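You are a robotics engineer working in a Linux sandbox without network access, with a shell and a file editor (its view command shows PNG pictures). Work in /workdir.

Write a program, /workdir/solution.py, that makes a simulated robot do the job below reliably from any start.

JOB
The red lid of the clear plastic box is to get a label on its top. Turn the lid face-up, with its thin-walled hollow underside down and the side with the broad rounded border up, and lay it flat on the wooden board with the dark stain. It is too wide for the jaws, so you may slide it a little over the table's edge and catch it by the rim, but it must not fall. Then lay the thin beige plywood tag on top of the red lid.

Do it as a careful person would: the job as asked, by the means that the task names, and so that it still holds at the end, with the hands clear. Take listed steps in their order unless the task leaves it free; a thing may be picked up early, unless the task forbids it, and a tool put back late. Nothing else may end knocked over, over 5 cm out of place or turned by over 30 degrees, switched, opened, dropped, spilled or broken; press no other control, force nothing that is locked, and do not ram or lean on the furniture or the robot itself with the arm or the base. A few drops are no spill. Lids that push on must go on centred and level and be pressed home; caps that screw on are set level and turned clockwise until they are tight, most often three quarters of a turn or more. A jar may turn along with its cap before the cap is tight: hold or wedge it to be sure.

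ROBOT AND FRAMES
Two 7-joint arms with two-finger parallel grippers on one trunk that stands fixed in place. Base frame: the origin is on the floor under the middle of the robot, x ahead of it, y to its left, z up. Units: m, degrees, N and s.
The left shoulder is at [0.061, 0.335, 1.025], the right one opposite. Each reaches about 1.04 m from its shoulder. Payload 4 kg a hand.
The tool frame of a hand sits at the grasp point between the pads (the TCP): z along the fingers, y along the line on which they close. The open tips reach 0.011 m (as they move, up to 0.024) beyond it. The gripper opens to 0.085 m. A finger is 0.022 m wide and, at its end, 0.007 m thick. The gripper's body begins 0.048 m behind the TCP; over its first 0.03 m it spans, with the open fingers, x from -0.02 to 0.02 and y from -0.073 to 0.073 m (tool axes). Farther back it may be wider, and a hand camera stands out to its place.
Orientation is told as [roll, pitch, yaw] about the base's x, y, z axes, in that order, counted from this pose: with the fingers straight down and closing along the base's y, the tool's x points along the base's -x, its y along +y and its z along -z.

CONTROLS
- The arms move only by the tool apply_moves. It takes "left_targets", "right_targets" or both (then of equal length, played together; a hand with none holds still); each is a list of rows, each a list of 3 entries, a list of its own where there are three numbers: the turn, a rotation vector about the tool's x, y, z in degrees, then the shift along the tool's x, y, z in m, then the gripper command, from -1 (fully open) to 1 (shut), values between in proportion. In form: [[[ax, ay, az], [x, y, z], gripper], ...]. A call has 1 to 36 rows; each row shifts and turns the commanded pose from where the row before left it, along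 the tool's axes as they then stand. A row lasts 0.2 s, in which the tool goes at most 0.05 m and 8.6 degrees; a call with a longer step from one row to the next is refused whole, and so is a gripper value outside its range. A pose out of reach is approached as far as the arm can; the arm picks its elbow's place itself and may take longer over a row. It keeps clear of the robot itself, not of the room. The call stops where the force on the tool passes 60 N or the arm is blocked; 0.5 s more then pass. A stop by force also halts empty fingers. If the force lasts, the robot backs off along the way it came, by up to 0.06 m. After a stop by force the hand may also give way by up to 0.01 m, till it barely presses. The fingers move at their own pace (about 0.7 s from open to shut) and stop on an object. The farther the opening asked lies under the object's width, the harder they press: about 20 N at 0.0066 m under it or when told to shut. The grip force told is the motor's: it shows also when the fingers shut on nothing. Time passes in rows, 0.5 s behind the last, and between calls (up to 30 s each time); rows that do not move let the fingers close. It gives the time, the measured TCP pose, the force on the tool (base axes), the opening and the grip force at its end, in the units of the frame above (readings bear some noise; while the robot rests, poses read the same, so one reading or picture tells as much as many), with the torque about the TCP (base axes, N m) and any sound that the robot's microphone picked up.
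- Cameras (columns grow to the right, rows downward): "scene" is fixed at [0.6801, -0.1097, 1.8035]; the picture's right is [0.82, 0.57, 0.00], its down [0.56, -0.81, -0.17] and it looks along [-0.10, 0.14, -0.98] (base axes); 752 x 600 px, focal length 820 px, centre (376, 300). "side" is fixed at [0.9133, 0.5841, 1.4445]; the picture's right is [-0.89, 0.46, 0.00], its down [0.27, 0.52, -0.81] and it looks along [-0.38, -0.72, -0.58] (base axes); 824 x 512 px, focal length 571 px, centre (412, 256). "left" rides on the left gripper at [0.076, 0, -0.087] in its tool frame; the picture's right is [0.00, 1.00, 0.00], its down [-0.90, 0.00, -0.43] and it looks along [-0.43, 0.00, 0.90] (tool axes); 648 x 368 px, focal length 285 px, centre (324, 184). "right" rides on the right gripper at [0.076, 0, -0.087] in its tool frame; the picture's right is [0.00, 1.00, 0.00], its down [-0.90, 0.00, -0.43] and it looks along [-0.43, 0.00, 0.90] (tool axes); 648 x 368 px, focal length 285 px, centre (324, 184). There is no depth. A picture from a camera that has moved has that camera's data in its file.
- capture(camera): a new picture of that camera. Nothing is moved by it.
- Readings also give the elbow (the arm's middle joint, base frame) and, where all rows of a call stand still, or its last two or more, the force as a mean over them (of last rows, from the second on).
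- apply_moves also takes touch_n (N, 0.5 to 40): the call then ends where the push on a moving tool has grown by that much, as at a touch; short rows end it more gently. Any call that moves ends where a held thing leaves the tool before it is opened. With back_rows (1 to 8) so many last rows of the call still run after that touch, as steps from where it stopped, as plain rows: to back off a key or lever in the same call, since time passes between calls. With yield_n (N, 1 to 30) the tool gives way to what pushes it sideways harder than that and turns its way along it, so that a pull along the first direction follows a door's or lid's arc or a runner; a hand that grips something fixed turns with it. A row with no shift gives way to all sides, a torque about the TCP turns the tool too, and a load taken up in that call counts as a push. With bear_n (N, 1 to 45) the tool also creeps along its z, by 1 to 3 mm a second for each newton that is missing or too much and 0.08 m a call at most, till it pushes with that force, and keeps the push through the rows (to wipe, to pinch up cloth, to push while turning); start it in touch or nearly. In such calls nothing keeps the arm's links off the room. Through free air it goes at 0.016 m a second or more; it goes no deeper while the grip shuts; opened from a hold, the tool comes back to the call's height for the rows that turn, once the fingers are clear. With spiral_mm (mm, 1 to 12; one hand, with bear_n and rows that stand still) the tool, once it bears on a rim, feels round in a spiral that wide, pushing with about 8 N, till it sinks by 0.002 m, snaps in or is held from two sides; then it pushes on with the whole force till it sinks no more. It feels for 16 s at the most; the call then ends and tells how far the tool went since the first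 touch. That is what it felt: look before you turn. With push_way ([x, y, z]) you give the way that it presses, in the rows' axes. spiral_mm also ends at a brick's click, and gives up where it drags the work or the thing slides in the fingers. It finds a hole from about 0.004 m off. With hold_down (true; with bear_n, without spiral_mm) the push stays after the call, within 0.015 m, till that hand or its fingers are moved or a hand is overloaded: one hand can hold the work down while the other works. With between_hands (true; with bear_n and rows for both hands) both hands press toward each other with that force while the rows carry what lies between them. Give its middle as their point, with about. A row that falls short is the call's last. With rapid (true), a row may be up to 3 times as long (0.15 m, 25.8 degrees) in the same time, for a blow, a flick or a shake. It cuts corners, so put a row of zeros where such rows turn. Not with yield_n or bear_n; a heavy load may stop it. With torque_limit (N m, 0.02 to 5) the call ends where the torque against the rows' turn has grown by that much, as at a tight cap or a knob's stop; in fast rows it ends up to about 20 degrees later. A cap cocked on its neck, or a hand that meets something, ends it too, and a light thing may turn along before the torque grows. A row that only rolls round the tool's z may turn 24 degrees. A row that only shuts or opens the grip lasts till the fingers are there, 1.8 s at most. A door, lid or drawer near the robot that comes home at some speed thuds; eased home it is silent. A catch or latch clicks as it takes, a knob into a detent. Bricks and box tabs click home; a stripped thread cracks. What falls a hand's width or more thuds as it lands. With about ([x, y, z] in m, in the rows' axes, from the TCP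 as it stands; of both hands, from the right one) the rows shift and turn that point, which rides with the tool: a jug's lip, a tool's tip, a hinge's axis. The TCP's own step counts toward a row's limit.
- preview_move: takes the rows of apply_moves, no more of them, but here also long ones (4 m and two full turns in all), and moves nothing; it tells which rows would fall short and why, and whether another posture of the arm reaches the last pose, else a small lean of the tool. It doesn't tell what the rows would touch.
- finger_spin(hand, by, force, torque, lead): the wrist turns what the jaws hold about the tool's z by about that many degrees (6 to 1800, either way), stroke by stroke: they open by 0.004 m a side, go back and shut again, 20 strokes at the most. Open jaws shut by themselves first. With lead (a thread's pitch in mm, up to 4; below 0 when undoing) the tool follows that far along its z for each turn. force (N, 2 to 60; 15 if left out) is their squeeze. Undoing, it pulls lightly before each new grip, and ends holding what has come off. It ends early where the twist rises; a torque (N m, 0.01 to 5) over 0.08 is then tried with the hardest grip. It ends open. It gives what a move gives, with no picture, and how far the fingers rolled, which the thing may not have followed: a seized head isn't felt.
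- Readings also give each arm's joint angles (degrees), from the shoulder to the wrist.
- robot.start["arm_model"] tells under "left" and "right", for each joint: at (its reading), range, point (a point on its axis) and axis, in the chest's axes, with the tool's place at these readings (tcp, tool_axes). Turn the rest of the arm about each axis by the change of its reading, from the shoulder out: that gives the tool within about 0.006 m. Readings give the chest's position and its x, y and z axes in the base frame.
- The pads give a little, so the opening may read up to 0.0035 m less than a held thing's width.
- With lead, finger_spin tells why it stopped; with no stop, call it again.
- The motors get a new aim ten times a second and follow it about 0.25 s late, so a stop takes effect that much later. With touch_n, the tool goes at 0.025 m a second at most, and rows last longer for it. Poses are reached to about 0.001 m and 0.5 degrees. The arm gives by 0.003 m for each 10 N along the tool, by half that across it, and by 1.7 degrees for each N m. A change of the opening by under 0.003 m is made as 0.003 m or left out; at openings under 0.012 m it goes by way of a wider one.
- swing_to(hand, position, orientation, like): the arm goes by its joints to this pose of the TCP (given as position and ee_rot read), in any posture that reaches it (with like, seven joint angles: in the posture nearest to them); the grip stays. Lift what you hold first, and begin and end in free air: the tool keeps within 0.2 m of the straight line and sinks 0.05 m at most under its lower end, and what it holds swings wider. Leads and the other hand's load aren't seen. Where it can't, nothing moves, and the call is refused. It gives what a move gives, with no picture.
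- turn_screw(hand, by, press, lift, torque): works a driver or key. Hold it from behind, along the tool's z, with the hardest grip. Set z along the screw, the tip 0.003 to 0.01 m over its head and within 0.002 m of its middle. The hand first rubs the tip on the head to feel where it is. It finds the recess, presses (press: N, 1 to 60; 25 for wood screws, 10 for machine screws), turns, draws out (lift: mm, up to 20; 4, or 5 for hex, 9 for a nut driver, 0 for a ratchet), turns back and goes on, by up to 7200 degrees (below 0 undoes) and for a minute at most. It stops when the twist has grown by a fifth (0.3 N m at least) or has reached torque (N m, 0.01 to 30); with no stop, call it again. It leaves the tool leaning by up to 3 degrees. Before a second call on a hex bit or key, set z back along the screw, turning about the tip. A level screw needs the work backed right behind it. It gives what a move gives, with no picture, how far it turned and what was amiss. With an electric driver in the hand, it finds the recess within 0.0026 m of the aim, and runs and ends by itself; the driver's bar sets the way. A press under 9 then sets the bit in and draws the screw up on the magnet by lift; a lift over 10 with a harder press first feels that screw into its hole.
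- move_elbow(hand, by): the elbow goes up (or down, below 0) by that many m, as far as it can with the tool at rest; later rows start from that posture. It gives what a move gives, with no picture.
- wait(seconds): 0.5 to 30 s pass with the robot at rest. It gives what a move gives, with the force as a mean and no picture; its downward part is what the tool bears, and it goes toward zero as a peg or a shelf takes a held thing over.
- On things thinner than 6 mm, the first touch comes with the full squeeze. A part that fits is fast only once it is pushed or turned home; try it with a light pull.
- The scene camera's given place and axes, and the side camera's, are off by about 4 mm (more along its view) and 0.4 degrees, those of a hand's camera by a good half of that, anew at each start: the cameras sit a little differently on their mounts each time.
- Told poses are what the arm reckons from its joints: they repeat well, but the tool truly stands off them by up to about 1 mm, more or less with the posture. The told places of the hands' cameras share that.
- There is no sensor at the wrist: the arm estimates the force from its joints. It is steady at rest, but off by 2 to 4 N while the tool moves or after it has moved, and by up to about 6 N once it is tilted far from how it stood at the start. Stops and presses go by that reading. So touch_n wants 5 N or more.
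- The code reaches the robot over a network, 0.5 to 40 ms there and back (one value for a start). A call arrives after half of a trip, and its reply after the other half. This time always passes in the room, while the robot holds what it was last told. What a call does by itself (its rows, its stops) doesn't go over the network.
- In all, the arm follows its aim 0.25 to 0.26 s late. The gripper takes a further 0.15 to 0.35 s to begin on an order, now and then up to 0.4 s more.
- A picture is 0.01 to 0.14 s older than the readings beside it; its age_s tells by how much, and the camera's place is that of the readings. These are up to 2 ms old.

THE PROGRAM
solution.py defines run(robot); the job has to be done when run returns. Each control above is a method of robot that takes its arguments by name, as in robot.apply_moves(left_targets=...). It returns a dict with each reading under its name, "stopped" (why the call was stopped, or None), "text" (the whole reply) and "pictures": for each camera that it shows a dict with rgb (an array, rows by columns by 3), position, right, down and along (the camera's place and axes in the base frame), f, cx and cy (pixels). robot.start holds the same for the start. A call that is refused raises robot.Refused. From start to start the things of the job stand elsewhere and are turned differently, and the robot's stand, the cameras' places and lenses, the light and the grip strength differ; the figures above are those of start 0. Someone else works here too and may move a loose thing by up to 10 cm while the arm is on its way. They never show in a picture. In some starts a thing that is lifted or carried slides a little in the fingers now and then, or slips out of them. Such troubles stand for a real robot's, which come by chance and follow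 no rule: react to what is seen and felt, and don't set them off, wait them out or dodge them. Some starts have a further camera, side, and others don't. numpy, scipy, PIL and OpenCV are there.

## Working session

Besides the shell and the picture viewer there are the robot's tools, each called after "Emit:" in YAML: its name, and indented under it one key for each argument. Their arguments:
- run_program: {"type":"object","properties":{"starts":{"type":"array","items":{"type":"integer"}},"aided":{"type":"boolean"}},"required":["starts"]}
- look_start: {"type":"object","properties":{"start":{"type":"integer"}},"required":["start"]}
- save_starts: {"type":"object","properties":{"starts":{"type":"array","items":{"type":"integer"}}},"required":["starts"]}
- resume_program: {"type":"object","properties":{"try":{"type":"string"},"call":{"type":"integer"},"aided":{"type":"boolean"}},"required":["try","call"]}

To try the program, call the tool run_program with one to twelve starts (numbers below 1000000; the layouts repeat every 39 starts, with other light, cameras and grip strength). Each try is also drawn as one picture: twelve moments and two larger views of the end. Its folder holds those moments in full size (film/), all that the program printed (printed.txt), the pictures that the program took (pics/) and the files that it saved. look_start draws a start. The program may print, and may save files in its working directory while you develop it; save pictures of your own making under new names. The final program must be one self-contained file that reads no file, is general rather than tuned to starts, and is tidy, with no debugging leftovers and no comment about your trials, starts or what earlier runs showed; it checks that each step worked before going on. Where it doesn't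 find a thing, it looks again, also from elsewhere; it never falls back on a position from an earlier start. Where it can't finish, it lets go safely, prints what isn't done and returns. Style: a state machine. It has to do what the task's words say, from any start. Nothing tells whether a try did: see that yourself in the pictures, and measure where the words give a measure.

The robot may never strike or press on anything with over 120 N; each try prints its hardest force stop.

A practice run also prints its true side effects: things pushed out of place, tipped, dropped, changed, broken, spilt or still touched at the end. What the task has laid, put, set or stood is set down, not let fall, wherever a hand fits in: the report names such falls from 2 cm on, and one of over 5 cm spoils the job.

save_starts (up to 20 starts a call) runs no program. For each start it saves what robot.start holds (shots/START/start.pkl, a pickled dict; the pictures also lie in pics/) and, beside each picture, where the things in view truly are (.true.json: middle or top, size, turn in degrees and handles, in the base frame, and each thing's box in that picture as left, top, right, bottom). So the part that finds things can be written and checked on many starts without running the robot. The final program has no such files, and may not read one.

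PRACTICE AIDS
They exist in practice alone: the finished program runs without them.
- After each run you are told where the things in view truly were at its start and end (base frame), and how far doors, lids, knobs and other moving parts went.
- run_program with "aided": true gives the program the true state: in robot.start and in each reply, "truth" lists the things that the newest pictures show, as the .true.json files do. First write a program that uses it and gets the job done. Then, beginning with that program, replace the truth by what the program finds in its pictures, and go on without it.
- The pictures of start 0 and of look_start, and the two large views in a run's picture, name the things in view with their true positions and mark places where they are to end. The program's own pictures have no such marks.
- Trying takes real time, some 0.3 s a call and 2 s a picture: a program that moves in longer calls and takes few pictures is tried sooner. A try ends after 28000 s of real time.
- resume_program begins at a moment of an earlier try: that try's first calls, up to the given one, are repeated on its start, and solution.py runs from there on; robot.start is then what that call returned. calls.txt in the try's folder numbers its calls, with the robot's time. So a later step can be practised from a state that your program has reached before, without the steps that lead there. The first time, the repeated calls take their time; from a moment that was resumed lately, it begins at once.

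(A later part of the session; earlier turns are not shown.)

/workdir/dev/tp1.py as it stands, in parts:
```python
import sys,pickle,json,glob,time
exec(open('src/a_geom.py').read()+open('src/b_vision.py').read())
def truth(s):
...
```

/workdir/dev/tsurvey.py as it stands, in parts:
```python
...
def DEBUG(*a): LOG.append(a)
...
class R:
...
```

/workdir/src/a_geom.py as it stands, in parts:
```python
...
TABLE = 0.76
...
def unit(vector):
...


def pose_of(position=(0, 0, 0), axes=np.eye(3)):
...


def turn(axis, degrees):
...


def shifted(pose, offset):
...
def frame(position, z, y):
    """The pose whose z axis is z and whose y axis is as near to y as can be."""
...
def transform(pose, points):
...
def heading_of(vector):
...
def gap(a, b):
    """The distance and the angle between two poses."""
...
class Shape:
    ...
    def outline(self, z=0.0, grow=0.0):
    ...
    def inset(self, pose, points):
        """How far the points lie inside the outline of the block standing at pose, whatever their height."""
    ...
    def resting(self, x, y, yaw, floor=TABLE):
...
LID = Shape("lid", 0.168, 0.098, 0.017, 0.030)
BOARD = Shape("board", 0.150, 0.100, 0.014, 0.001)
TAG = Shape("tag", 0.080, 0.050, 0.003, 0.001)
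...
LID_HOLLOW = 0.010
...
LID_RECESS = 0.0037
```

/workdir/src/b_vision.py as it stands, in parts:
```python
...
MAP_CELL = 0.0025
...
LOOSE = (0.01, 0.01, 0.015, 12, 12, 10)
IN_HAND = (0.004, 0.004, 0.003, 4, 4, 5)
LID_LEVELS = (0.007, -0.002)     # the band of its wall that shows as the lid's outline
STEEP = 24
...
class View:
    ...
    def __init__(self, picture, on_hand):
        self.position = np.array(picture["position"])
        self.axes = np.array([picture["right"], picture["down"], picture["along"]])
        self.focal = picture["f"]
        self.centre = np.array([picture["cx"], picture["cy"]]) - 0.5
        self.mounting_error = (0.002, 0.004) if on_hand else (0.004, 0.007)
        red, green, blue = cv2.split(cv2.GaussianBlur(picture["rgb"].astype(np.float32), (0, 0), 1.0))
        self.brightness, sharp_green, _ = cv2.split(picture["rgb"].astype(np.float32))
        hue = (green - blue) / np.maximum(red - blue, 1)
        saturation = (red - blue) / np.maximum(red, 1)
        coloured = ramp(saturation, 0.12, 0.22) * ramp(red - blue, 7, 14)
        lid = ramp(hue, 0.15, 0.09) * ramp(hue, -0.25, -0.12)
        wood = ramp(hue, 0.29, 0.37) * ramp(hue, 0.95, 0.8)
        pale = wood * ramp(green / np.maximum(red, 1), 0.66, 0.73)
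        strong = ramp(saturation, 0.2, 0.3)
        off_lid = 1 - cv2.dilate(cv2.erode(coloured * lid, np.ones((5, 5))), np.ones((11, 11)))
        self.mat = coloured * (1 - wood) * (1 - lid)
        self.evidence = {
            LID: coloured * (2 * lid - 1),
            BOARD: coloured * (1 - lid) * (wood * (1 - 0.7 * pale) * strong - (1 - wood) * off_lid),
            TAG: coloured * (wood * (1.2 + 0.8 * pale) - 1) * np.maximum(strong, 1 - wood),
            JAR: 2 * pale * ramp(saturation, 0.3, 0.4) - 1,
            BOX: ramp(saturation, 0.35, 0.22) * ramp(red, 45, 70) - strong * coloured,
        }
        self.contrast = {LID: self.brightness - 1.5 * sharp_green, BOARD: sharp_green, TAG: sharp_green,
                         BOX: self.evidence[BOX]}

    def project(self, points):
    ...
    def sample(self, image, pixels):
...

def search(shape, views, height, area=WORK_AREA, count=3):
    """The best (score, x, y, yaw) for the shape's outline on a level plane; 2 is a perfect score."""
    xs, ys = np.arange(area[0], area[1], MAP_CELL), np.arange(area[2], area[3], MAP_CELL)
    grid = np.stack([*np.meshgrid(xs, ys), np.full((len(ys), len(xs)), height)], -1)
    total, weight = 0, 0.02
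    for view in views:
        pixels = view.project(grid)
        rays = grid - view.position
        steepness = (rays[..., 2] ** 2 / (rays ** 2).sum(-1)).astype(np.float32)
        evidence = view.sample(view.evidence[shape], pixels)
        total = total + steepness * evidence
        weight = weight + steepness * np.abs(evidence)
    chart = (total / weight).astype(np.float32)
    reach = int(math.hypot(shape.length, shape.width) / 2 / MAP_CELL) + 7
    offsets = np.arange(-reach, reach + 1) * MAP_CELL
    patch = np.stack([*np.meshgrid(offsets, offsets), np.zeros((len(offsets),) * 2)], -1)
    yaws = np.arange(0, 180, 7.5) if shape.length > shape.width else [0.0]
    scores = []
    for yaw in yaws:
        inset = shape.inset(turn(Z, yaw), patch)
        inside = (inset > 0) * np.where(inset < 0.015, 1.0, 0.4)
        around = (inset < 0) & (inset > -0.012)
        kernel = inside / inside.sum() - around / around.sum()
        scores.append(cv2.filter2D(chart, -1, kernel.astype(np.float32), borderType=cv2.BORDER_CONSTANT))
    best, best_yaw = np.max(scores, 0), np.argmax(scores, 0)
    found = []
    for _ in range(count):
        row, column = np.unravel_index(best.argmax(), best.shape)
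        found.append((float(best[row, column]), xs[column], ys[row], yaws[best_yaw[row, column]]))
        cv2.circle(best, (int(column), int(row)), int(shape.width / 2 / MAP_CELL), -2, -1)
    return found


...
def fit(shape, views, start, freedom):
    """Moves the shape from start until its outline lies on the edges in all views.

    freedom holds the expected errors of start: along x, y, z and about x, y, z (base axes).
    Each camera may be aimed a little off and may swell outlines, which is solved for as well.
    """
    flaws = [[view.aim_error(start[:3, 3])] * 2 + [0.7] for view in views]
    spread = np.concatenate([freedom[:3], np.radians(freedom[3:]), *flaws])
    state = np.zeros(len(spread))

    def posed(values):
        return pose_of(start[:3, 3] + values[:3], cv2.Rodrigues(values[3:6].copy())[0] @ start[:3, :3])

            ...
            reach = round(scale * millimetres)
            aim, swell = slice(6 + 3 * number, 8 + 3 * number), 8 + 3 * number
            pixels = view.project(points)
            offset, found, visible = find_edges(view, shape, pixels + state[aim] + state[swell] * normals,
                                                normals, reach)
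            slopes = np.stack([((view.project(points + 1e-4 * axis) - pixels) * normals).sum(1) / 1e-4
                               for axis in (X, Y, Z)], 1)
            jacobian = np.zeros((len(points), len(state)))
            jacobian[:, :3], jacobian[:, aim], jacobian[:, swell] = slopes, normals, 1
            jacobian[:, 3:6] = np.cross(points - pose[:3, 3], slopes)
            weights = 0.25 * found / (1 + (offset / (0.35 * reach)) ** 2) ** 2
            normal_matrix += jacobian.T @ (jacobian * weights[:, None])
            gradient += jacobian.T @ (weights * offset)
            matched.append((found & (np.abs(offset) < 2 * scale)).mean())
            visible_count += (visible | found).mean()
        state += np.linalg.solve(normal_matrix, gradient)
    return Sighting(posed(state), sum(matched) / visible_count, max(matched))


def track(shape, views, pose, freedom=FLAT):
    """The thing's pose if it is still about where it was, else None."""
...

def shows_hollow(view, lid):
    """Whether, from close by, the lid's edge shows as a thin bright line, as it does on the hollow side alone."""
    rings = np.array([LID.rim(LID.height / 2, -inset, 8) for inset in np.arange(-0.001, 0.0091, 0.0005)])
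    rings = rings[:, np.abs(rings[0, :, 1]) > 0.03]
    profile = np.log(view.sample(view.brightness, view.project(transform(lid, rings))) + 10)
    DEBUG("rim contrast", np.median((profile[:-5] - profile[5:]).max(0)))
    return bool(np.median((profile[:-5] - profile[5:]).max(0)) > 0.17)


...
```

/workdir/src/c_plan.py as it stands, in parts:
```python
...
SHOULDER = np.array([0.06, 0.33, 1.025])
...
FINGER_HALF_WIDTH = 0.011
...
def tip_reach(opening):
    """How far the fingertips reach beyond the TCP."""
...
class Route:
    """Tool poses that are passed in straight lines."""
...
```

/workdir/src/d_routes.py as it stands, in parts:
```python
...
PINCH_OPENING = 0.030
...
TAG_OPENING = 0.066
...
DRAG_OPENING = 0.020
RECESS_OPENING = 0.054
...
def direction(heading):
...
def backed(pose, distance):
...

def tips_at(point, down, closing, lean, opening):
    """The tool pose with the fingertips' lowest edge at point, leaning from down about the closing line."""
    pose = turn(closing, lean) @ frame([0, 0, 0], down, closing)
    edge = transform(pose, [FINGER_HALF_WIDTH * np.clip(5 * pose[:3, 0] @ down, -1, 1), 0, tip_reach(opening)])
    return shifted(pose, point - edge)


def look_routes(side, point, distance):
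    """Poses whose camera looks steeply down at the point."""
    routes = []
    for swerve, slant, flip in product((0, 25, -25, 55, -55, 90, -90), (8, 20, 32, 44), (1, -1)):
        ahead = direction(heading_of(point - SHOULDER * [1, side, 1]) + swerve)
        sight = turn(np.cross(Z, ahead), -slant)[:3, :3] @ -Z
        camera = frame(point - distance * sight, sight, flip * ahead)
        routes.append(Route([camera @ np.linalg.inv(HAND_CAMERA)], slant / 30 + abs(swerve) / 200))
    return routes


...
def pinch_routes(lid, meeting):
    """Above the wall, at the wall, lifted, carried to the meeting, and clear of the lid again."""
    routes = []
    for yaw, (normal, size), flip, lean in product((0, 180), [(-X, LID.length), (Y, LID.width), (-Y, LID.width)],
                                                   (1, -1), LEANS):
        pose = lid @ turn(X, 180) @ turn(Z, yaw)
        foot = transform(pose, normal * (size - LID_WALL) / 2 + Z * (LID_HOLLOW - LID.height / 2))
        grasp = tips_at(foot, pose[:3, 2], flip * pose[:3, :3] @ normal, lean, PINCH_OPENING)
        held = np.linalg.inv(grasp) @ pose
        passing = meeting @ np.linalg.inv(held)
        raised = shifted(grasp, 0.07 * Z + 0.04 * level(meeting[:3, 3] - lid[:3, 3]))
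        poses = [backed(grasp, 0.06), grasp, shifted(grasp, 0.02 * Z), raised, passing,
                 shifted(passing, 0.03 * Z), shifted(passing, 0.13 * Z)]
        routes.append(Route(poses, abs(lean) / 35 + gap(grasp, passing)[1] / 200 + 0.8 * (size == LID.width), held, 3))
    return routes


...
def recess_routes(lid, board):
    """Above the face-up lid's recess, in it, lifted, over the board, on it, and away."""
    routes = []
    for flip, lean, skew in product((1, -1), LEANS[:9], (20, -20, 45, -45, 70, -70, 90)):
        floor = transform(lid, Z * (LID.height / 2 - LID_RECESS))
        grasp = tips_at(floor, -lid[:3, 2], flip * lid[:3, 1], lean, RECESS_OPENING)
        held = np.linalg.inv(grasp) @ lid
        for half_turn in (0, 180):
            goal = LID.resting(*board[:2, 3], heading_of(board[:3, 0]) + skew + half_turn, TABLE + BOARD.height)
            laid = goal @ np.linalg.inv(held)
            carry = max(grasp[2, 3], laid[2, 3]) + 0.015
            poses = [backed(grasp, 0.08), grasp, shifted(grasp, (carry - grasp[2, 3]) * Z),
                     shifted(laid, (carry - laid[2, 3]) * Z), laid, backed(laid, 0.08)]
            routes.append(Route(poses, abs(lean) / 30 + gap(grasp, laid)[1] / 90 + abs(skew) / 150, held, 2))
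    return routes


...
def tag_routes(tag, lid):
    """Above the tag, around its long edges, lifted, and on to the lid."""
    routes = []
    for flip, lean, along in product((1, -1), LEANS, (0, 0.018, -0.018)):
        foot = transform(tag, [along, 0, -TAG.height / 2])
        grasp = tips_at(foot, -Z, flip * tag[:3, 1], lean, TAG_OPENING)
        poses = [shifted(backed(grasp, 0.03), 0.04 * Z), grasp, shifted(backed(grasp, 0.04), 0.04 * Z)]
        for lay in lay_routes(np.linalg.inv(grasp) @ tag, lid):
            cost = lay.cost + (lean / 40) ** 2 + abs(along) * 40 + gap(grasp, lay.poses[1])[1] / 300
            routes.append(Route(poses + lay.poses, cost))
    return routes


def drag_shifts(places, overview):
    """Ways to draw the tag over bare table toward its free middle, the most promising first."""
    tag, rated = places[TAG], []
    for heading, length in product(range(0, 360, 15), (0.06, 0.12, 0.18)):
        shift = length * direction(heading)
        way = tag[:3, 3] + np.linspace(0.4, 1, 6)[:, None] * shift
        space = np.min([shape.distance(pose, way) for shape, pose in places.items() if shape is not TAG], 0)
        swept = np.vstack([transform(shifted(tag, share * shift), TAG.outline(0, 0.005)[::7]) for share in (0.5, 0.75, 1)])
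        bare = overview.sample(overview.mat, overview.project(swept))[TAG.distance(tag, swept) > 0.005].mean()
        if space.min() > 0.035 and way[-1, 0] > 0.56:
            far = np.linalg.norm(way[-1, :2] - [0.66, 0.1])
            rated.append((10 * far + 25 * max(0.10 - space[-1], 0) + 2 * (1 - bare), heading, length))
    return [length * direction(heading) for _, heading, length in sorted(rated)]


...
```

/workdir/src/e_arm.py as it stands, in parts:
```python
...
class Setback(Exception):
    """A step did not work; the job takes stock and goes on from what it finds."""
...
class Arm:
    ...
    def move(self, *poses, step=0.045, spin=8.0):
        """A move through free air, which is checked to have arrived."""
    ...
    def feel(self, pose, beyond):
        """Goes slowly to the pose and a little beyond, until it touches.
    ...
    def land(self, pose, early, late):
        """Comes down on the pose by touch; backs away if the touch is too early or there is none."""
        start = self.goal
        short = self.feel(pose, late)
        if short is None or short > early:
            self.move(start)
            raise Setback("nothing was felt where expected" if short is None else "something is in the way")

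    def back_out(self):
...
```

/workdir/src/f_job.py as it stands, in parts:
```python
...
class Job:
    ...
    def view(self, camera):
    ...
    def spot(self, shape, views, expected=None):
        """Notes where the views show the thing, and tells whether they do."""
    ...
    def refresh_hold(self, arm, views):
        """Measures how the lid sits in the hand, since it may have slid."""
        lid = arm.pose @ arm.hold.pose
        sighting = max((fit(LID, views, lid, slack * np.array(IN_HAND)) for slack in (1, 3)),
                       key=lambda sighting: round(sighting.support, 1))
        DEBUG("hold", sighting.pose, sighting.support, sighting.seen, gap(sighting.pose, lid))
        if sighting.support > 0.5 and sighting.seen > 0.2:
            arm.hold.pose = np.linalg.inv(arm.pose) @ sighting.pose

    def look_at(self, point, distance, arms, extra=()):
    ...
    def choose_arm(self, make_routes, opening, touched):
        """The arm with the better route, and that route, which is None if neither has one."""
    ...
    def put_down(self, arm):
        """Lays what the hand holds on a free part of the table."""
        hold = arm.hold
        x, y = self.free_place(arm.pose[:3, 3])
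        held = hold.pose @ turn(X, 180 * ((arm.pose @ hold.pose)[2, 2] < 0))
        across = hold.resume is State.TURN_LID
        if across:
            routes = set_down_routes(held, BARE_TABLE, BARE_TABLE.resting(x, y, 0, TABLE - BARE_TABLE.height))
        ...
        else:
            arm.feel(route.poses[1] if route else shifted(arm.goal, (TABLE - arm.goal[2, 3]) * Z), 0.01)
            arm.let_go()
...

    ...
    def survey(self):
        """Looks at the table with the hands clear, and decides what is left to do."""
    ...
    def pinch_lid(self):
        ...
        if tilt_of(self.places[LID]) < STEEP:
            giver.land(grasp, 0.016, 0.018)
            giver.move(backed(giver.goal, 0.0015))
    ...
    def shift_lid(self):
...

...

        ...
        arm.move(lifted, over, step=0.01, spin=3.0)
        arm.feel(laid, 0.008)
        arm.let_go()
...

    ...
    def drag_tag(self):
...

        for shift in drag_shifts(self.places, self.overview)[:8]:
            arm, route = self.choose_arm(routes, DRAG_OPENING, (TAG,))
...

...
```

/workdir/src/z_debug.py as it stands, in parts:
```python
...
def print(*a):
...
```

View /workdir/v/a.jpg

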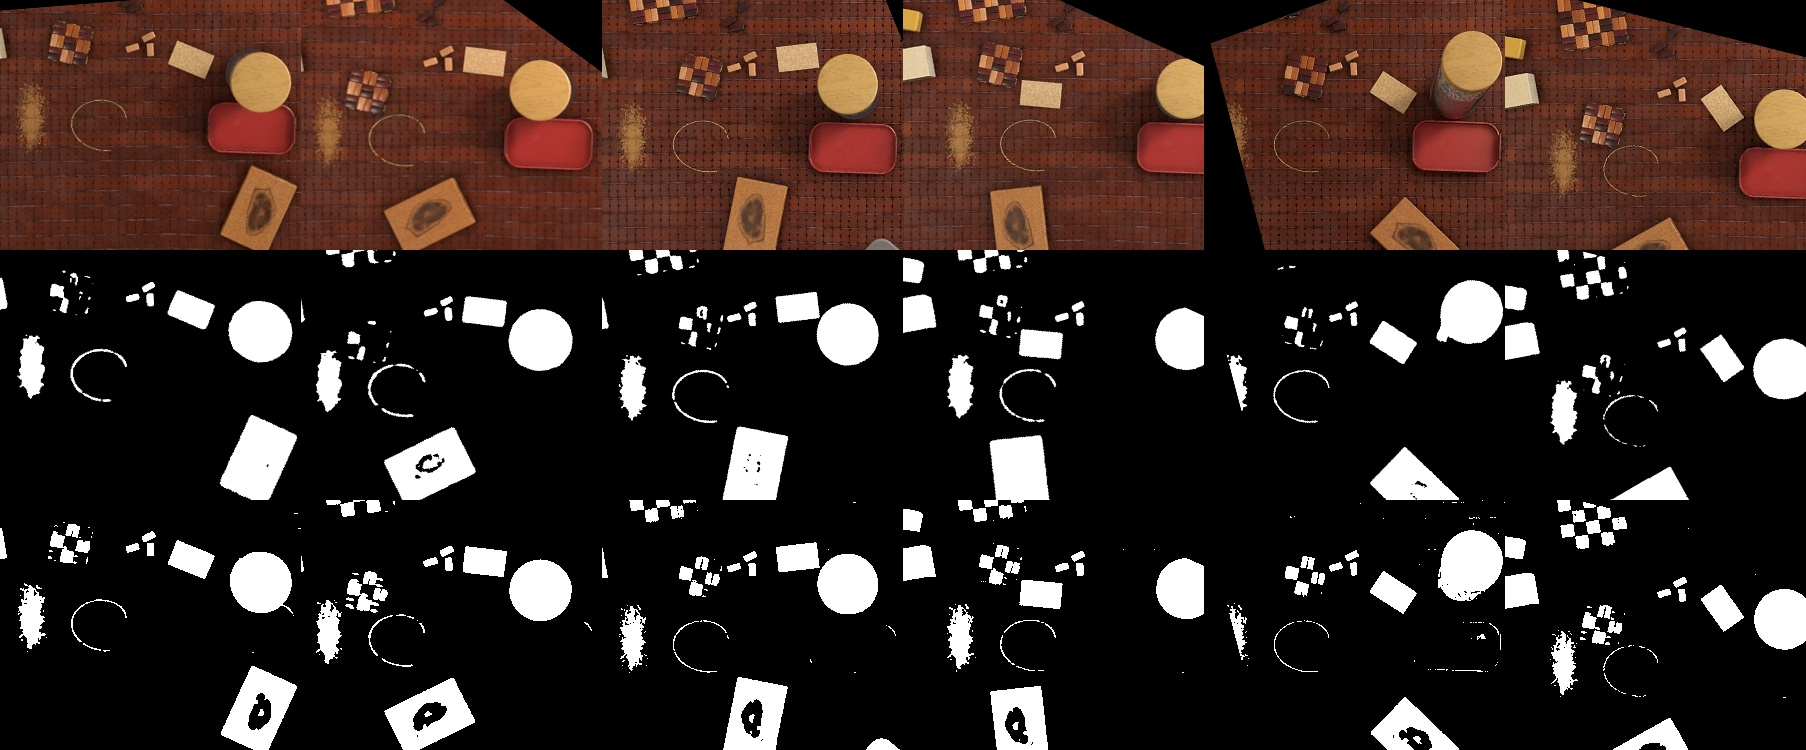

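```bash
cd /workdir; python - <<'EOF'
def sub(f, a, b, n=1):
    s=open(f).read(); assert s.count(a)>=1, (f,a); open(f,'w').write(s.replace(a,b,n))
v='src/b_vision.py'
sub(v,"IN_HAND = (0.004, 0.004, 0.003, 4, 4, 5)\n","BY_WALL = (0.004, 0.005, 0.004, 6, 4, 4)\nBY_FACES = (0.007, 0.007, 0.001, 0.4, 0.4, 8)\n")
sub(v,"        self.mat = coloured * (1 - wood) * (1 - lid)\n","")
sub(v,"along x, y, z and about x, y, z (base axes).","along and about its own x, y, z.")
sub(v,"        return pose_of(start[:3, 3] + values[:3], cv2.Rodrigues(values[3:6].copy())[0] @ start[:3, :3])","        return start @ pose_of(values[:3], cv2.Rodrigues(values[3:6].copy())[0])")
sub(v,'''            jacobian[:, :3], jacobian[:, aim], jacobian[:, swell] = slopes, normals, 1
            jacobian[:, 3:6] = np.cross(points - pose[:3, 3], slopes)
''','''            jacobian[:, :3], jacobian[:, aim], jacobian[:, swell] = slopes @ start[:3, :3], normals, 1
            jacobian[:, 3:6] = np.cross(points - pose[:3, 3], slopes) @ start[:3, :3]
''')
sub(v,'''def search(shape, views''','''def map_grid(area, height):
    xs, ys = np.meshgrid(np.arange(area[0], area[1], MAP_CELL), np.arange(area[2], area[3], MAP_CELL))
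    return np.stack([xs, ys, np.full_like(xs, height)], -1)


def search(shape, views''')
sub(v,'''    xs, ys = np.arange(area[0], area[1], MAP_CELL), np.arange(area[2], area[3], MAP_CELL)
    grid = np.stack([*np.meshgrid(xs, ys), np.full((len(ys), len(xs)), height)], -1)
''','''    grid = map_grid(area, height)
''')
sub(v,'''    reach = int(math.hypot(shape.length, shape.width) / 2 / MAP_CELL) + 7
    offsets = np.arange(-reach, reach + 1) * MAP_CELL
    patch = np.stack([*np.meshgrid(offsets, offsets), np.zeros((len(offsets),) * 2)], -1)
''','''    reach = (math.hypot(shape.length, shape.width) / 2 // MAP_CELL + 7) * MAP_CELL
    patch = map_grid([-reach, reach + MAP_CELL / 2] * 2, 0.0)
''')
sub(v,"xs[column], ys[row], yaws","*grid[row, column, :2], yaws")
sub(v,'''def shows_hollow(''','''def clutter(view, tag):
    """Points on the table, around the tag, where the view shows other pale things, however small."""
    grid = map_grid(np.repeat(tag[:2, 3], 2) + [-0.26, 0.26, -0.26, 0.26], TABLE)
    points = grid[view.sample(view.evidence[TAG], view.project(grid)) > 0.05]
    for _ in range(3):
        on_tag = TAG.inset(tag, points) > -0.006
        if on_tag.sum() > 0.7 * TAG.length * TAG.width / MAP_CELL ** 2:
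            points[:, :2] += tag[:2, 3] - points[on_tag, :2].mean(0)
    return points[TAG.inset(tag, points) < -0.007]


def shows_hollow(''')
sub(v,"LID_LEVELS = (0.007, -0.002)","LID_LEVELS = (0.007, -0.003)")

r='src/d_routes.py'
s=open(r).read()
i=s.index('def tips_at'); j=s.index('def look_routes')
s=s[:i]+'''def tips_at(point, down, closing, lean, opening, depth):
    """The tool pose with the fingertips on the floor at point, leaning from down about the closing line.

    The part of the pads that comes within depth of the floor is centred on the point.
    """
    pose = turn(closing, lean) @ frame([0, 0, 0], down, closing)
    low_side = math.copysign(1, pose[:3, 0] @ down)
    corner = transform(pose, [low_side * FINGER_HALF_WIDTH, 0, tip_reach(opening)])
    slope = math.tan(math.radians(abs(lean))) + 1e-6
    middle = (min(2 * FINGER_HALF_WIDTH * math.cos(math.radians(lean)), depth / slope) - depth * slope) / 2
    return shifted(pose, point - corner + middle * low_side * unit(pose[:3, 0] - down * (pose[:3, 0] @ down)))


'''+s[j:]
s=s.replace("lean, PINCH_OPENING)","lean, PINCH_OPENING, LID_HOLLOW)").replace("lean, RECESS_OPENING)","lean, RECESS_OPENING, LID_RECESS)").replace("lean, TAG_OPENING)","lean, TAG_OPENING, TAG.height)")
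i=s.index('def drag_shifts')
s=s[:i]+'''def drag_shifts(places, litter):
    """Ways to draw the tag past the litter toward the table's free middle, the most promising first."""
    tag, rated = places[TAG], []
    for heading, length in product(range(0, 360, 15), (0.06, 0.10, 0.14)):
        way = [shifted(tag, share * length * direction(heading)) for share in np.linspace(0.125, 1, 8)]
        middles = np.array(way)[:, :3, 3]
        space = np.min([-shape.inset(pose, middles) for shape, pose in places.items() if shape is not TAG], 0)
        depth = np.max([TAG.inset(pose, litter) for pose in way], 0)
        if space[2:].min() > 0.035 and middles[-1, 0] > 0.56:
            far = np.linalg.norm(middles[-1, :2] - [0.66, 0.1])
            swept = math.sqrt(np.clip(depth + 0.008, 0, None).sum())
            rated.append((10 * far + 15 * max(0.09 - space[-1], 0) + 3 * swept, heading, length))
    return [length * direction(heading) for _, heading, length in sorted(rated)]


def drag_routes(side, tag, shift):
    """Above the tag, the fingertips on it, drawn along the table by shift, and lifted.

    The tips slip forward on the tag as they draw it, so they begin near its rear.
    """
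    routes = []
    toward = heading_of(tag[:3, 3] - SHOULDER * [1, side, 1])
    for swerve, u, v in product((0, 22, -22, 45, -45), (0, 0.015, -0.015, 0.028, -0.028), (0, 0.015, -0.015)):
        across, point = direction(toward + swerve + 90), transform(tag, [u, v, TAG.height / 2])
        if TAG.inset(tag, point + np.outer([-1, 1], across) * DRAG_OPENING / 2).min() < 0.005:
            continue
        ahead = (point - tag[:3, 3]) @ unit(shift)
        for flip, lean in product((1, -1), (15, 30, 42, 50, 58)):
            press = tips_at(point, -Z, flip * across, -flip * lean, DRAG_OPENING, 0.0)
            poses = [shifted(backed(press, 0.03), 0.04 * Z), press, shifted(press, shift), shifted(press, shift + 0.06 * Z)]
            routes.append(Route(poses, (lean / 50) ** 2 + 30 * (ahead + 0.03) + abs(swerve) / 200))
    return routes

'''
open(r,'w').write(s)
a='src/e_arm.py'
sub(a,'''        short = self.feel(pose, late)
        if short is None or short > early:
            self.move(start)
            raise Setback("nothing was felt where expected" if short is None else "something is in the way")
''','''        short = self.feel(pose, late + 0.008)
        if short is None or not -late < short < early:
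            self.move(start)
            raise Setback("the touch did not come where it was expected")
''')
sub(a,"backs away if the touch is too early or there is none.","backs away if the touch comes too early or too late.")
f='src/f_job.py'
sub(f,'''        sighting = max((fit(LID, views, lid, slack * np.array(IN_HAND)) for slack in (1, 3)),
                       key=lambda sighting: round(sighting.support, 1))
        DEBUG("hold", sighting.pose, sighting.support, sighting.seen, gap(sighting.pose, lid))
        if sighting.support > 0.5 and sighting.seen > 0.2:
            arm.hold.pose = np.linalg.inv(arm.pose) @ sighting.pose
''','''        seen = track(LID, views, lid, BY_FACES if arm is self.taker else BY_WALL)
        DEBUG("hold", seen, seen is not None and gap(seen, lid))
        if seen is not None:
            arm.hold.pose = np.linalg.inv(arm.pose) @ seen
''')
sub(f,"drag_shifts(self.places, self.overview)[:8]","drag_shifts(self.places, clutter(self.overview, self.places[TAG]))[:8]")
sub(f,"        arm.feel(laid, 0.008)","        arm.feel(laid, 0.012)")
sub(f,"(TABLE - arm.goal[2, 3]) * Z), 0.01)","(TABLE - arm.goal[2, 3]) * Z), 0.012)")
sub(f,"giver.land(grasp, 0.016, 0.018)","giver.land(grasp, 0.016, 0.016)")
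EOF
sh build.sh; cat > dev/t13.py <<'EOF'
exec(open('/workdir/dev/tsurvey.py').read().split("if __name__")[0])
for lean in (0,10,-10,30,-30,56):
    g=tips_at(np.zeros(3),-Z,Y,lean,0.03,0.01); print(lean,1000*transform(g,[[s*0.011,0,tip_reach(0.03)] for s in(-1,1)]).round(4).ravel())
ims=[]
for s in (6,11,19,26,31,33,36,38):
    j=Job(R(s)); j.survey(); V=[j.view(c) for c in('scene','left','right')]; j.spot(TAG,V); b=j.places[BOARD]
    j.places[LID]=LID.resting(*b[:2,3],heading_of(b[:3,0])+25,TABLE+0.014)
    tag=j.places[TAG]; lit=clutter(j.overview,tag); sh=drag_shifts(j.places,lit)
    t0=time.time()
    for shift in sh[:8]:
        arm,route=j.choose_arm(lambda arm: drag_routes(arm.side,tag,shift),DRAG_OPENING,(TAG,))
        if route: break
    print(s,tag[:2,3],shift,arm.name,route and round(route.cost,2),round(time.time()-t0,1))
    im=np.zeros((300,300,3),np.uint8); P=lambda p:(int(150-(p[1]-tag[1,3])*500),int(150-(p[0]-tag[0,3])*500))
    for p in lit: cv2.circle(im,P(p),1,(255,255,255),-1)
    for k,p in list(j.places.items())+[(TAG,shifted(tag,shift))]: cv2.polylines(im,[np.array([P(q) for q in transform(p,k.outline())])],True,(0,255,0))
    if route: cv2.circle(im,P(transform(route.poses[1],[0,0,0.023])),3,(0,0,255),-1)
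    ims.append(im)
cv2.imwrite('/workdir/v/a.jpg',np.vstack([np.hstack(ims[:4]),np.hstack(ims[4:])]))
EOF
python dev/t13.py
```

```text
0 [ 11.   0.   0. -11.   0.   0.]
10 [ 10.    0.    0.  -11.7   0.    3.8]
-10 [ 11.7   0.    3.8 -10.    0.    0. ]
30 [  5.8   0.    0.  -13.3   0.   11. ]
-30 [13.3  0.  11.  -5.8  0.   0. ]
56 [ -4.    0.    0.  -16.3   0.   18.2]
6 [0.942 0.019] [-0.135  0.036  0.   ] left 1.41 0.5
11 [0.916 0.03 ] [-0.135  0.036  0.   ] left 1.22 0.3
19 [0.779 0.062] [-0.135  0.036  0.   ] right 0.83 0.5
26 [0.933 0.011] [-0.135  0.036  0.   ] left 1.89 0.2
31 [0.854 0.125] [-0.05  -0.087  0.   ] left 0.99 0.5
33 [0.863 0.022] [-0.135  0.036  0.   ] left 1.04 0.4
36 [ 0.831 -0.033] [-0.121  0.07   0.   ] left 1.07 0.5
38 [0.905 0.067] [-0.135  0.036  0.   ] left 1.44 0.3
```

View /workdir/v/a.jpg

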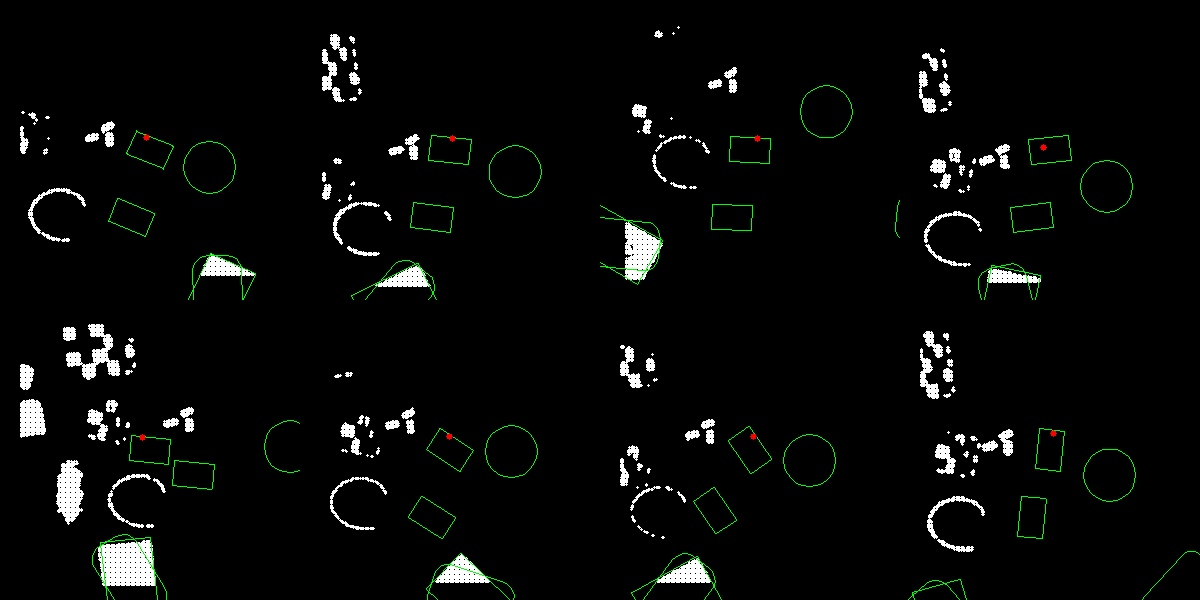

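Emit:
run_program:
  starts: [31,14,26,25,22,38]
  aided: true

```text
start 31: the program ran to its end; ended at 184 s after 105 calls; force stops 0; side effects: none; picture: runs/016_start31/film.png
truly, at the start (base frame, m): lid middle [0.753, -0.15, 0.768], turned -92.0 degrees; brown wooden board middle [0.598, 0.168, 0.767], turned -174.0 degrees; plywood tag middle [0.859, 0.128, 0.761], turned -95.0 degrees
truly, at the end (base frame, m): lid middle [0.597, 0.164, 0.782], turned -56.0 degrees; brown wooden board middle [0.598, 0.168, 0.767], turned -174.0 degrees; plywood tag middle [0.595, 0.164, 0.788], turned -56.0 degrees; lid middle [0.86, -0.15, 0.927], turned -90.0 degrees
truly, parts that move: block pair turns from 0 (shut) to 16 (open) degrees: 0 at the start, 0 to 0 on the way, 0 at the end; left table drawer slides from 0 (shut) to 300 (open) mm: 0 at the start, 0 to 0 on the way, 0 at the end; block pair turns from 0 (shut) to 16 (open) degrees: 0 at the start, 0 to 0 on the way, 0 at the end; block pair turns from 0 (shut) to 16 (open) degrees: -0 at the start, -0 to -0 on the way, -0 at the end; block pair turns from 0 (shut) to 16 (open) degrees: 0 at the start, 0 to 0 on the way, 0 at the end; block pair turns from 0 (shut) to 16 (open) degrees: -0 at the start, -0 to -0 on the way, -0 at the end; block pair turns from 0 (shut) to 16 (open) degrees: 0 at the start, 0 to 0 on the way, 0 at the end; block pair turns from 0 (shut) to 16 (open) degrees: -0 at the start, -0 to -0 on the way, -0 at the end
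Done: the lid lies face-up on the board and the tag lies on the lid.

start 14: the program ran to its end; ended at 112 s after 68 calls; force stops 0; side effects: none; picture: runs/016_start14/film.png
truly, at the start (base frame, m): lid middle [0.812, -0.152, 0.8], turned -91.0 degrees; brown wooden board middle [0.571, 0.022, 0.767], turned 70.0 degrees; plywood tag middle [0.808, 0.047, 0.761], turned -62.0 degrees
truly, at the end (base frame, m): lid middle [0.567, 0.017, 0.782], turned -85.0 degrees; brown wooden board middle [0.571, 0.022, 0.767], turned 70.0 degrees; plywood tag middle [0.566, 0.017, 0.788], turned -85.0 degrees; lidded box middle [0.704, -0.165, 0.79], turned 25.0 degrees
truly, parts that move: left table drawer slides from 0 (shut) to 300 (open) mm: 0 at the start, 0 to 0 on the way, 0 at the end; block pair turns from 0 (shut) to 16 (open) degrees: 0 at the start, 0 to 0 on the way, 0 at the end; block pair turns from 0 (shut) to 16 (open) degrees: 0 at the start, 0 to 0 on the way, 0 at the end; block pair turns from 0 (shut) to 16 (open) degrees: -0 at the start, -0 to -0 on the way, -0 at the end; block pair turns from 0 (shut) to 16 (open) degrees: 0.1 at the start, 0.1 to 0.1 on the way, 0.1 at the end; block pair turns from 0 (shut) to 16 (open) degrees: 0.1 at the start, 0.1 to 0.1 on the way, 0.1 at the end; block pair turns from 0 (shut) to 16 (open) degrees: 0.1 at the start, 0.1 to 0.1 on the way, 0.1 at the end; block pair turns from 0 (shut) to 16 (open) degrees: 0.1 at the start, 0.1 to 0.1 on the way, 0.1 at the end
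Done: the lid lies face-up on the board and the tag lies on the lid.

start 26: the program ran to its end; ended at 158 s after 91 calls; force stops 0; side effects: none; picture: runs/016_start26/film.png
truly, at the start (base frame, m): lid middle [0.753, -0.099, 0.768], turned -92.0 degrees; brown wooden board middle [0.614, 0.094, 0.767], turned 169.0 degrees; plywood tag middle [0.933, 0.011, 0.761], turned -83.0 degrees; lidded box middle [0.507, -0.184, 0.79], turned 49.0 degrees
truly, at the end (base frame, m): lid middle [0.607, 0.075, 0.782], turned -68.0 degrees; brown wooden board middle [0.614, 0.094, 0.767], turned 169.0 degrees; plywood tag middle [0.61, 0.07, 0.788], turned -69.0 degrees; lidded box middle [0.507, -0.184, 0.79], turned 49.0 degrees
truly, parts that move: block pair turns from 0 (shut) to 16 (open) degrees: 0 at the start, 0 to 0 on the way, 0 at the end; block pair turns from 0 (shut) to 16 (open) degrees: 0 at the start, 0 to 0 on the way, 0 at the end; block pair turns from 0 (shut) to 16 (open) degrees: -0 at the start, -0 to -0 on the way, -0 at the end; block pair turns from 0 (shut) to 16 (open) degrees: 0 at the start, 0 to 0 on the way, 0 at the end; left table drawer slides from 0 (shut) to 300 (open) mm: 0 at the start, 0 to 0 on the way, 0 at the end; block pair turns from 0 (shut) to 16 (open) degrees: -0 at the start, -0 to -0 on the way, -0 at the end; block pair turns from 0 (shut) to 16 (open) degrees: 0 at the start, 0 to 0 on the way, 0 at the end; block pair turns from 0 (shut) to 16 (open) degrees: -0 at the start, -0 to -0 on the way, -0 at the end
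Done: the lid lies face-up on the board and the tag lies on the lid.

start 25: the program ran to its end; ended at 150 s after 85 calls; force stops 0; side effects: none; picture: runs/016_start25/film.png
truly, at the start (base frame, m): lid middle [0.753, -0.05, 0.778], turned -70.0 degrees; brown wooden board middle [0.689, -0.098, 0.767], turned -146.0 degrees; plywood tag middle [0.799, 0.13, 0.761], turned -5.0 degrees
truly, at the end (base frame, m): lid middle [0.684, -0.094, 0.782], turned -82.0 degrees; brown wooden board middle [0.689, -0.098, 0.767], turned -146.0 degrees; plywood tag middle [0.686, -0.093, 0.788], turned -81.0 degrees; lidded box middle [0.62, -0.298, 0.79], turned -68.0 degrees
truly, parts that move: right table drawer slides from 0 (shut) to 300 (open) mm: 0 at the start, 0 to 0 on the way, 0 at the end; block pair turns from 0 (shut) to 16 (open) degrees: 0.1 at the start, 0.1 to 0.1 on the way, 0.1 at the end; block pair turns from 0 (shut) to 16 (open) degrees: 0.1 at the start, 0.1 to 0.1 on the way, 0.1 at the end; block pair turns from 0 (shut) to 16 (open) degrees: 0 at the start, 0 to 0 on the way, 0 at the end; block pair turns from 0 (shut) to 16 (open) degrees: 0.1 at the start, 0.1 to 0.1 on the way, 0.1 at the end; block pair turns from 0 (shut) to 16 (open) degrees: 0 at the start, 0 to 0 on the way, 0 at the end; block pair turns from 0 (shut) to 16 (open) degrees: -1.5 at the start, -1.5 to -1.5 on the way, -1.5 at the end; block pair turns from 0 (shut) to 16 (open) degrees: 0.1 at the start, 0.1 to 0.1 on the way, 0.1 at the end
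PICK_TAG: the tag is not in the left hand
Done: the lid lies face-up on the board and the tag lies on the lid.

start 22: the program ran to its end; ended at 117 s after 65 calls; force stops 0; side effects: none; picture: runs/016_start22/film.png
truly, at the start (base frame, m): lid middle [0.752, -0.103, 0.77], turned -80.0 degrees; brown wooden board middle [0.589, 0.281, 0.767], turned 136.0 degrees; plywood tag middle [0.687, -0.073, 0.761], turned -4.0 degrees
truly, at the end (base frame, m): lid middle [0.589, 0.278, 0.782], turned -70.0 degrees; brown wooden board middle [0.589, 0.281, 0.767], turned 136.0 degrees; plywood tag middle [0.59, 0.274, 0.788], turned -70.0 degrees; lidded box middle [0.59, -0.527, 0.79], turned -79.0 degrees
truly, parts that move: block pair turns from 0 (shut) to 16 (open) degrees: -1.1 at the start, -1.1 to -1.1 on the way, -1.1 at the end; block pair turns from 0 (shut) to 16 (open) degrees: -1.1 at the start, -1.1 to -1.1 on the way, -1.1 at the end; block pair turns from 0 (shut) to 16 (open) degrees: -1.1 at the start, -1.1 to -1.1 on the way, -1.1 at the end; block pair turns from 0 (shut) to 16 (open) degrees: -0 at the start, -0 to -0 on the way, -0 at the end; block pair turns from 0 (shut) to 16 (open) degrees: -1.1 at the start, -1.1 to -1.1 on the way, -1.1 at the end; block pair turns from 0 (shut) to 16 (open) degrees: -0 at the start, -0 to -0 on the way, -0 at the end; block pair turns from 0 (shut) to 16 (open) degrees: 0 at the start, 0 to 0 on the way, 0 at the end; block pair turns from 0 (shut) to 16 (open) degrees: 0 at the start, 0 to 0 on the way, 0 at the end
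Done: the lid lies face-up on the board and the tag lies on the lid.

start 38: the program ran to its end; ended at 144 s after 79 calls; force stops 0; side effects: none; picture: runs/016_start38/film.png
truly, at the start (base frame, m): lid middle [0.753, -0.05, 0.768], turned -92.0 degrees; brown wooden board middle [0.556, 0.275, 0.767], turned -165.0 degrees; plywood tag middle [0.904, 0.067, 0.761], turned 174.0 degrees; lidded box middle [0.616, -0.189, 0.79], turned -42.0 degrees
truly, at the end (base frame, m): lid middle [0.558, 0.276, 0.782], turned -138.0 degrees; brown wooden board middle [0.556, 0.275, 0.767], turned -165.0 degrees; plywood tag middle [0.555, 0.275, 0.788], turned -138.0 degrees; lidded box middle [0.616, -0.189, 0.79], turned -42.0 degrees
truly, parts that move: right table drawer slides from 0 (shut) to 300 (open) mm: 0 at the start, 0 to 0 on the way, 0 at the end; block pair turns from 0 (shut) to 16 (open) degrees: 0.1 at the start, 0.1 to 0.1 on the way, 0.1 at the end; block pair turns from 0 (shut) to 16 (open) degrees: 0.1 at the start, 0.1 to 0.1 on the way, 0.1 at the end; block pair turns from 0 (shut) to 16 (open) degrees: 0 at the start, 0 to 0 on the way, 0 at the end; block pair turns from 0 (shut) to 16 (open) degrees: 0.1 at the start, 0.1 to 0.1 on the way, 0.1 at the end; block pair turns from 0 (shut) to 16 (open) degrees: 0 at the start, 0 to 0 on the way, 0 at the end; block pair turns from 0 (shut) to 16 (open) degrees: -1.5 at the start, -1.5 to -1.5 on the way, -1.5 at the end; block pair turns from 0 (shut) to 16 (open) degrees: 0.1 at the start, 0.1 to 0.1 on the way, 0.1 at the end
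Done: the lid lies face-up on the board and the tag lies on the lid.
```

```bash
cd /workdir; cat > dev/lg.sh <<'EOF'
# compact log
cut -c1-${2:-210} runs/$1/log.txt | grep -v -e " free " -e " jar " -e " box " -e "locate" -e " stop .*changed by as much" -e "view [0-9]* \(left\|right\) ()" -e "view [0-9]* scene ()"
EOF
sh dev/lg.sh 016_start26 | sed -n 5,60p; echo; sh dev/lg.sh 016_start25 | grep -v "view [0-9]* scene" | sed -n '/PICK_TAG/,$p' | head -50
```

```text
  0.0 spot board [0.6182 0.0933 0.7670 yaw 168.7 tilt 0.0]
  0.0 spot lid [0.7535 -0.1001 0.7685 yaw 87.8 tilt 0.0]
  0.0 STATE PINCH_LID
  0.0 costs left 0.6852 0.4754
  0.0 costs right 1.375 0.6604
 12.1 swing left [1.0, 1.0, 2.0, -1.0, 0.0, -1.0, 0.0]
 13.4 route right 0.48  [0.7472 -0.1826 0.7918 yaw 177.8 tilt 170.0]
 17.7   view 3 right ((lid,(0.753,-0.099,0.768),-92,180),(brown,(0.614,0.094,0.767),169,0),(plywo,(0.933,0.011,0.761),-83,0))
 17.7   view 4 scene ((lid,(0.753,-0.099,0.768),-92,180),(brown,(0.614,0.094,0.767),169,0),(plywo,(0.933,0.011,0.761),-83,0))
 17.7 spot lid [0.7561 -0.1023 0.7685 yaw 87.4 tilt 0.0]
 24.1 touch short -0.0007
 26.3 take lid 0.0028 40
 30.4 STATE HAND_OVER
 30.4   view 5 right ((lid,(0.598,0.02,0.909),-70,180),(brown,(0.614,0.094,0.767),169,0),(plywo,(0.933,0.011,0.761),-83,0))
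 30.4   view 6 scene ((lid,(0.598,0.02,0.909),-70,180),(brown,(0.614,0.094,0.767),169,0),(plywo,(0.933,0.011,0.761),-83,0))
 30.4 hold [0.6008 0.0178 0.9083 yaw 109.6 tilt 178.3] (0.002733,1.614)
 34.4 take lid 0.0168 44.7
 37.6 STATE TURN_LID
 50.0 STATE SET_LID_DOWN
 50.0   view 7 right ((lid,(0.599,0.023,0.908),-70,1),(brown,(0.614,0.094,0.767),169,0),(plywo,(0.933,0.011,0.761),-83,0))
 50.0   view 8 scene ((lid,(0.599,0.023,0.908),-70,1),(brown,(0.614,0.094,0.767),169,0),(plywo,(0.933,0.011,0.761),-83,0))
 50.0 hold [0.6016 0.0234 0.9087 yaw 109.9 tilt 0.2] (0.004384,0.1688)
 50.0 spot board [0.6144 0.0912 0.7670 yaw 168.7 tilt 0.0]
 50.0 route left 0.41 direct [0.5726 0.1652 0.8374 yaw 27.1 tilt 107.9]
 51.8   view 9 right ((lid,(0.612,0.089,0.858),-63,19),(brown,(0.614,0.094,0.767),169,0),(plywo,(0.933,0.011,0.761),-83,0))
 51.8   view 10 scene ((lid,(0.612,0.089,0.858),-63,19),(brown,(0.614,0.094,0.767),169,0),(plywo,(0.933,0.011,0.761),-83,0))
 51.8 hold [0.6147 0.0872 0.8569 yaw 117.1 tilt 18.4] (0.002738,0.09091)
 51.8 spot board [0.6167 0.0922 0.7670 yaw 168.8 tilt 0.0]
 64.7 STATE SURVEY
 75.3 swing left [7.0, -0.0, 9.0, -2.0, 0.0, -1.0, 1.0]
 76.2   view 11 scene ((lid,(0.607,0.075,0.782),-68,0),(brown,(0.614,0.094,0.767),169,0),(plywo,(0.933,0.011,0.761),-83,0))
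 76.2   view 12 left ((lid,(0.607,0.075,0.782),-68,0),(brown,(0.614,0.094,0.767),169,0),(plywo,(0.933,0.011,0.761),-83,0))
 76.2   view 13 right ((lid,(0.607,0.075,0.782),-68,0),(brown,(0.614,0.094,0.767),169,0),(plywo,(0.933,0.011,0.761),-83,0))
 76.2 spot lid [0.6092 0.0733 0.7685 yaw 111.1 tilt 0.0]
 76.2 spot board [0.6159 0.0902 0.7670 yaw 168.5 tilt 0.0]
 76.2 spot lid [0.6075 0.0723 0.7825 yaw 111.3 tilt 0.0]
 76.2 lid offset [-0.0083, -0.0179]
 76.2 spot tag [0.9338 0.0089 0.7615 yaw 96.7 tilt 0.0]
 76.2 STATE PICK_TAG
 76.2 costs (None,None)
 76.2 STATE DRAG_TAG
 76.2 costs (1.99,None)
 76.2 drag [-0.1352, 0.0362, 0.0]
 76.2 route left 1.99  [0.9364 0.0294 0.7868 yaw -20.2 tilt 130.0]
 86.7 swing left [0.0, 0.0, 1.0, -0.0, -0.0, -0.0, 0.0]
 88.5   view 14 left ((lid,(0.607,0.075,0.782),-68,0),(brown,(0.614,0.094,0.767),169,0),(plywo,(0.933,0.011,0.761),-83,0))
 88.5   view 15 scene ((lid,(0.607,0.075,0.782),-68,0),(brown,(0.614,0.094,0.767),169,0),(plywo,(0.933,0.011,0.761),-83,0))
 88.5 spot tag [0.9333 0.0093 0.7615 yaw 96.6 tilt 0.0]
 93.4 touch short 0.0000
 98.8 STATE SURVEY
103.0   view 16 scene ((lid,(0.607,0.075,0.782),-68,0),(brown,(0.614,0.094,0.767),169,0),(plywo,(0.854,0.031,0.761),-81,0))
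103.0   view 17 left ((lid,(0.607,0.075,0.782),-68,0),(brown,(0.614,0.094,0.767),169,0),(plywo,(0.854,0.031,0.761),-81,0))
103.0   view 18 right ((lid,(0.607,0.075,0.782),-68,0),(brown,(0.614,0.094,0.767),169,0),(plywo,(0.854,0.031,0.761),-81,0))
103.0 spot lid [0.6113 0.0763 0.7685 yaw 111.3 tilt 0.0]
103.0 spot board [0.6174 0.0919 0.7670 yaw 168.9 tilt 0.0]
103.0 spot lid [0.6084 0.0725 0.7825 yaw 111.4 tilt 0.0]

 82.5 STATE PICK_TAG
 82.5 costs (0.83,None)
 82.5 route left 0.83  [0.8009 0.1319 0.7799 yaw -4.2 tilt 160.0]
 92.6   view 14 left ((lid,(0.684,-0.094,0.782),-82,0),(brown,(0.689,-0.098,0.767),-146,0),(plywo,(0.799,0.13,0.761),-5,0))
 92.6 spot tag [0.7990 0.1277 0.7615 yaw 175.6 tilt 0.0]
 97.2 touch short 0.0003
 99.4 take tag 0.0428 0.2
 99.4 PRINT PICK_TAG: the tag is not in the left hand
 99.4 STATE RECOVER
101.9 STATE SURVEY
108.1   view 17 left ((lid,(0.684,-0.094,0.782),-82,0),(brown,(0.689,-0.098,0.767),-146,0),(plywo,(0.874,0.087,0.761),-4,0))
108.1   view 18 right ((lid,(0.684,-0.094,0.782),-82,0),(brown,(0.689,-0.098,0.767),-146,0),(plywo,(0.874,0.087,0.761),-4,0))
108.1 spot board [0.6927 -0.0959 0.7670 yaw 33.8 tilt 0.0]
108.1 spot lid [0.6854 -0.0934 0.7825 yaw 98.8 tilt 0.0]
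108.1 lid offset [-0.0073, 0.0025]
108.1 spot tag [0.8742 0.0893 0.7615 yaw 176.0 tilt 0.0]
108.1 spot tag [0.8757 0.0899 0.7615 yaw 176.0 tilt 0.0]
108.1 STATE PICK_TAG
108.1 costs (1.03,None)
108.1 route left 1.03  [0.8749 0.0900 0.7804 yaw -4.0 tilt 150.0]
117.5   view 19 left ((lid,(0.684,-0.094,0.782),-82,0),(brown,(0.689,-0.098,0.767),-146,0),(plywo,(0.874,0.087,0.761),-4,0))
117.5 spot tag [0.8742 0.0853 0.7615 yaw 175.6 tilt 0.0]
122.1 touch short 0.0003
124.9 take tag 0.0501 28.6
126.8 STATE LAY_TAG
126.8 route left 5.47 direct [0.6833 -0.0948 0.8111 yaw 33.8 tilt 150.0]
129.5   view 21 left ((lid,(0.684,-0.094,0.782),-82,0),(brown,(0.689,-0.098,0.767),-146,0),(plywo,(0.685,-0.094,0.848),33,0))
129.5   view 22 right ((lid,(0.684,-0.094,0.782),-82,0),(brown,(0.689,-0.098,0.767),-146,0),(plywo,(0.685,-0.094,0.848),33,0))
129.5 spot lid [0.6851 -0.0966 0.7825 yaw 98.7 tilt 0.0]
129.5 route left 0.3 direct [0.6848 -0.0940 0.8111 yaw -81.3 tilt 150.0]
134.6   view 24 left ((lid,(0.684,-0.094,0.782),-82,0),(brown,(0.689,-0.098,0.767),-146,0),(plywo,(0.687,-0.094,0.848),-82,0))
134.6   view 25 right ((lid,(0.684,-0.094,0.782),-82,0),(brown,(0.689,-0.098,0.767),-146,0),(plywo,(0.687,-0.094,0.848),-82,0))
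134.6 spot lid [0.6840 -0.0959 0.7825 yaw 98.7 tilt 0.0]
139.6 touch short 0.0002
144.2 STATE SURVEY
149.5   view 28 left ((lid,(0.684,-0.094,0.782),-82,0),(brown,(0.689,-0.098,0.767),-146,0),(plywo,(0.686,-0.093,0.788),-81,0))
149.5   view 29 right ((lid,(0.684,-0.094,0.782),-82,0),(brown,(0.689,-0.098,0.767),-146,0),(plywo,(0.686,-0.093,0.788),-81,0))
149.5 spot board [0.6909 -0.0987 0.7670 yaw 33.5 tilt 0.0]
149.5 spot lid [0.6840 -0.0967 0.7825 yaw 98.9 tilt 0.0]
149.5 lid offset [-0.0069, 0.002]
149.5 spot tag [0.6865 -0.0956 0.7888 yaw 98.9 tilt 0.0]
149.5 PRINT Done: the lid lies face-up on the board and the tag lies on the lid.
```

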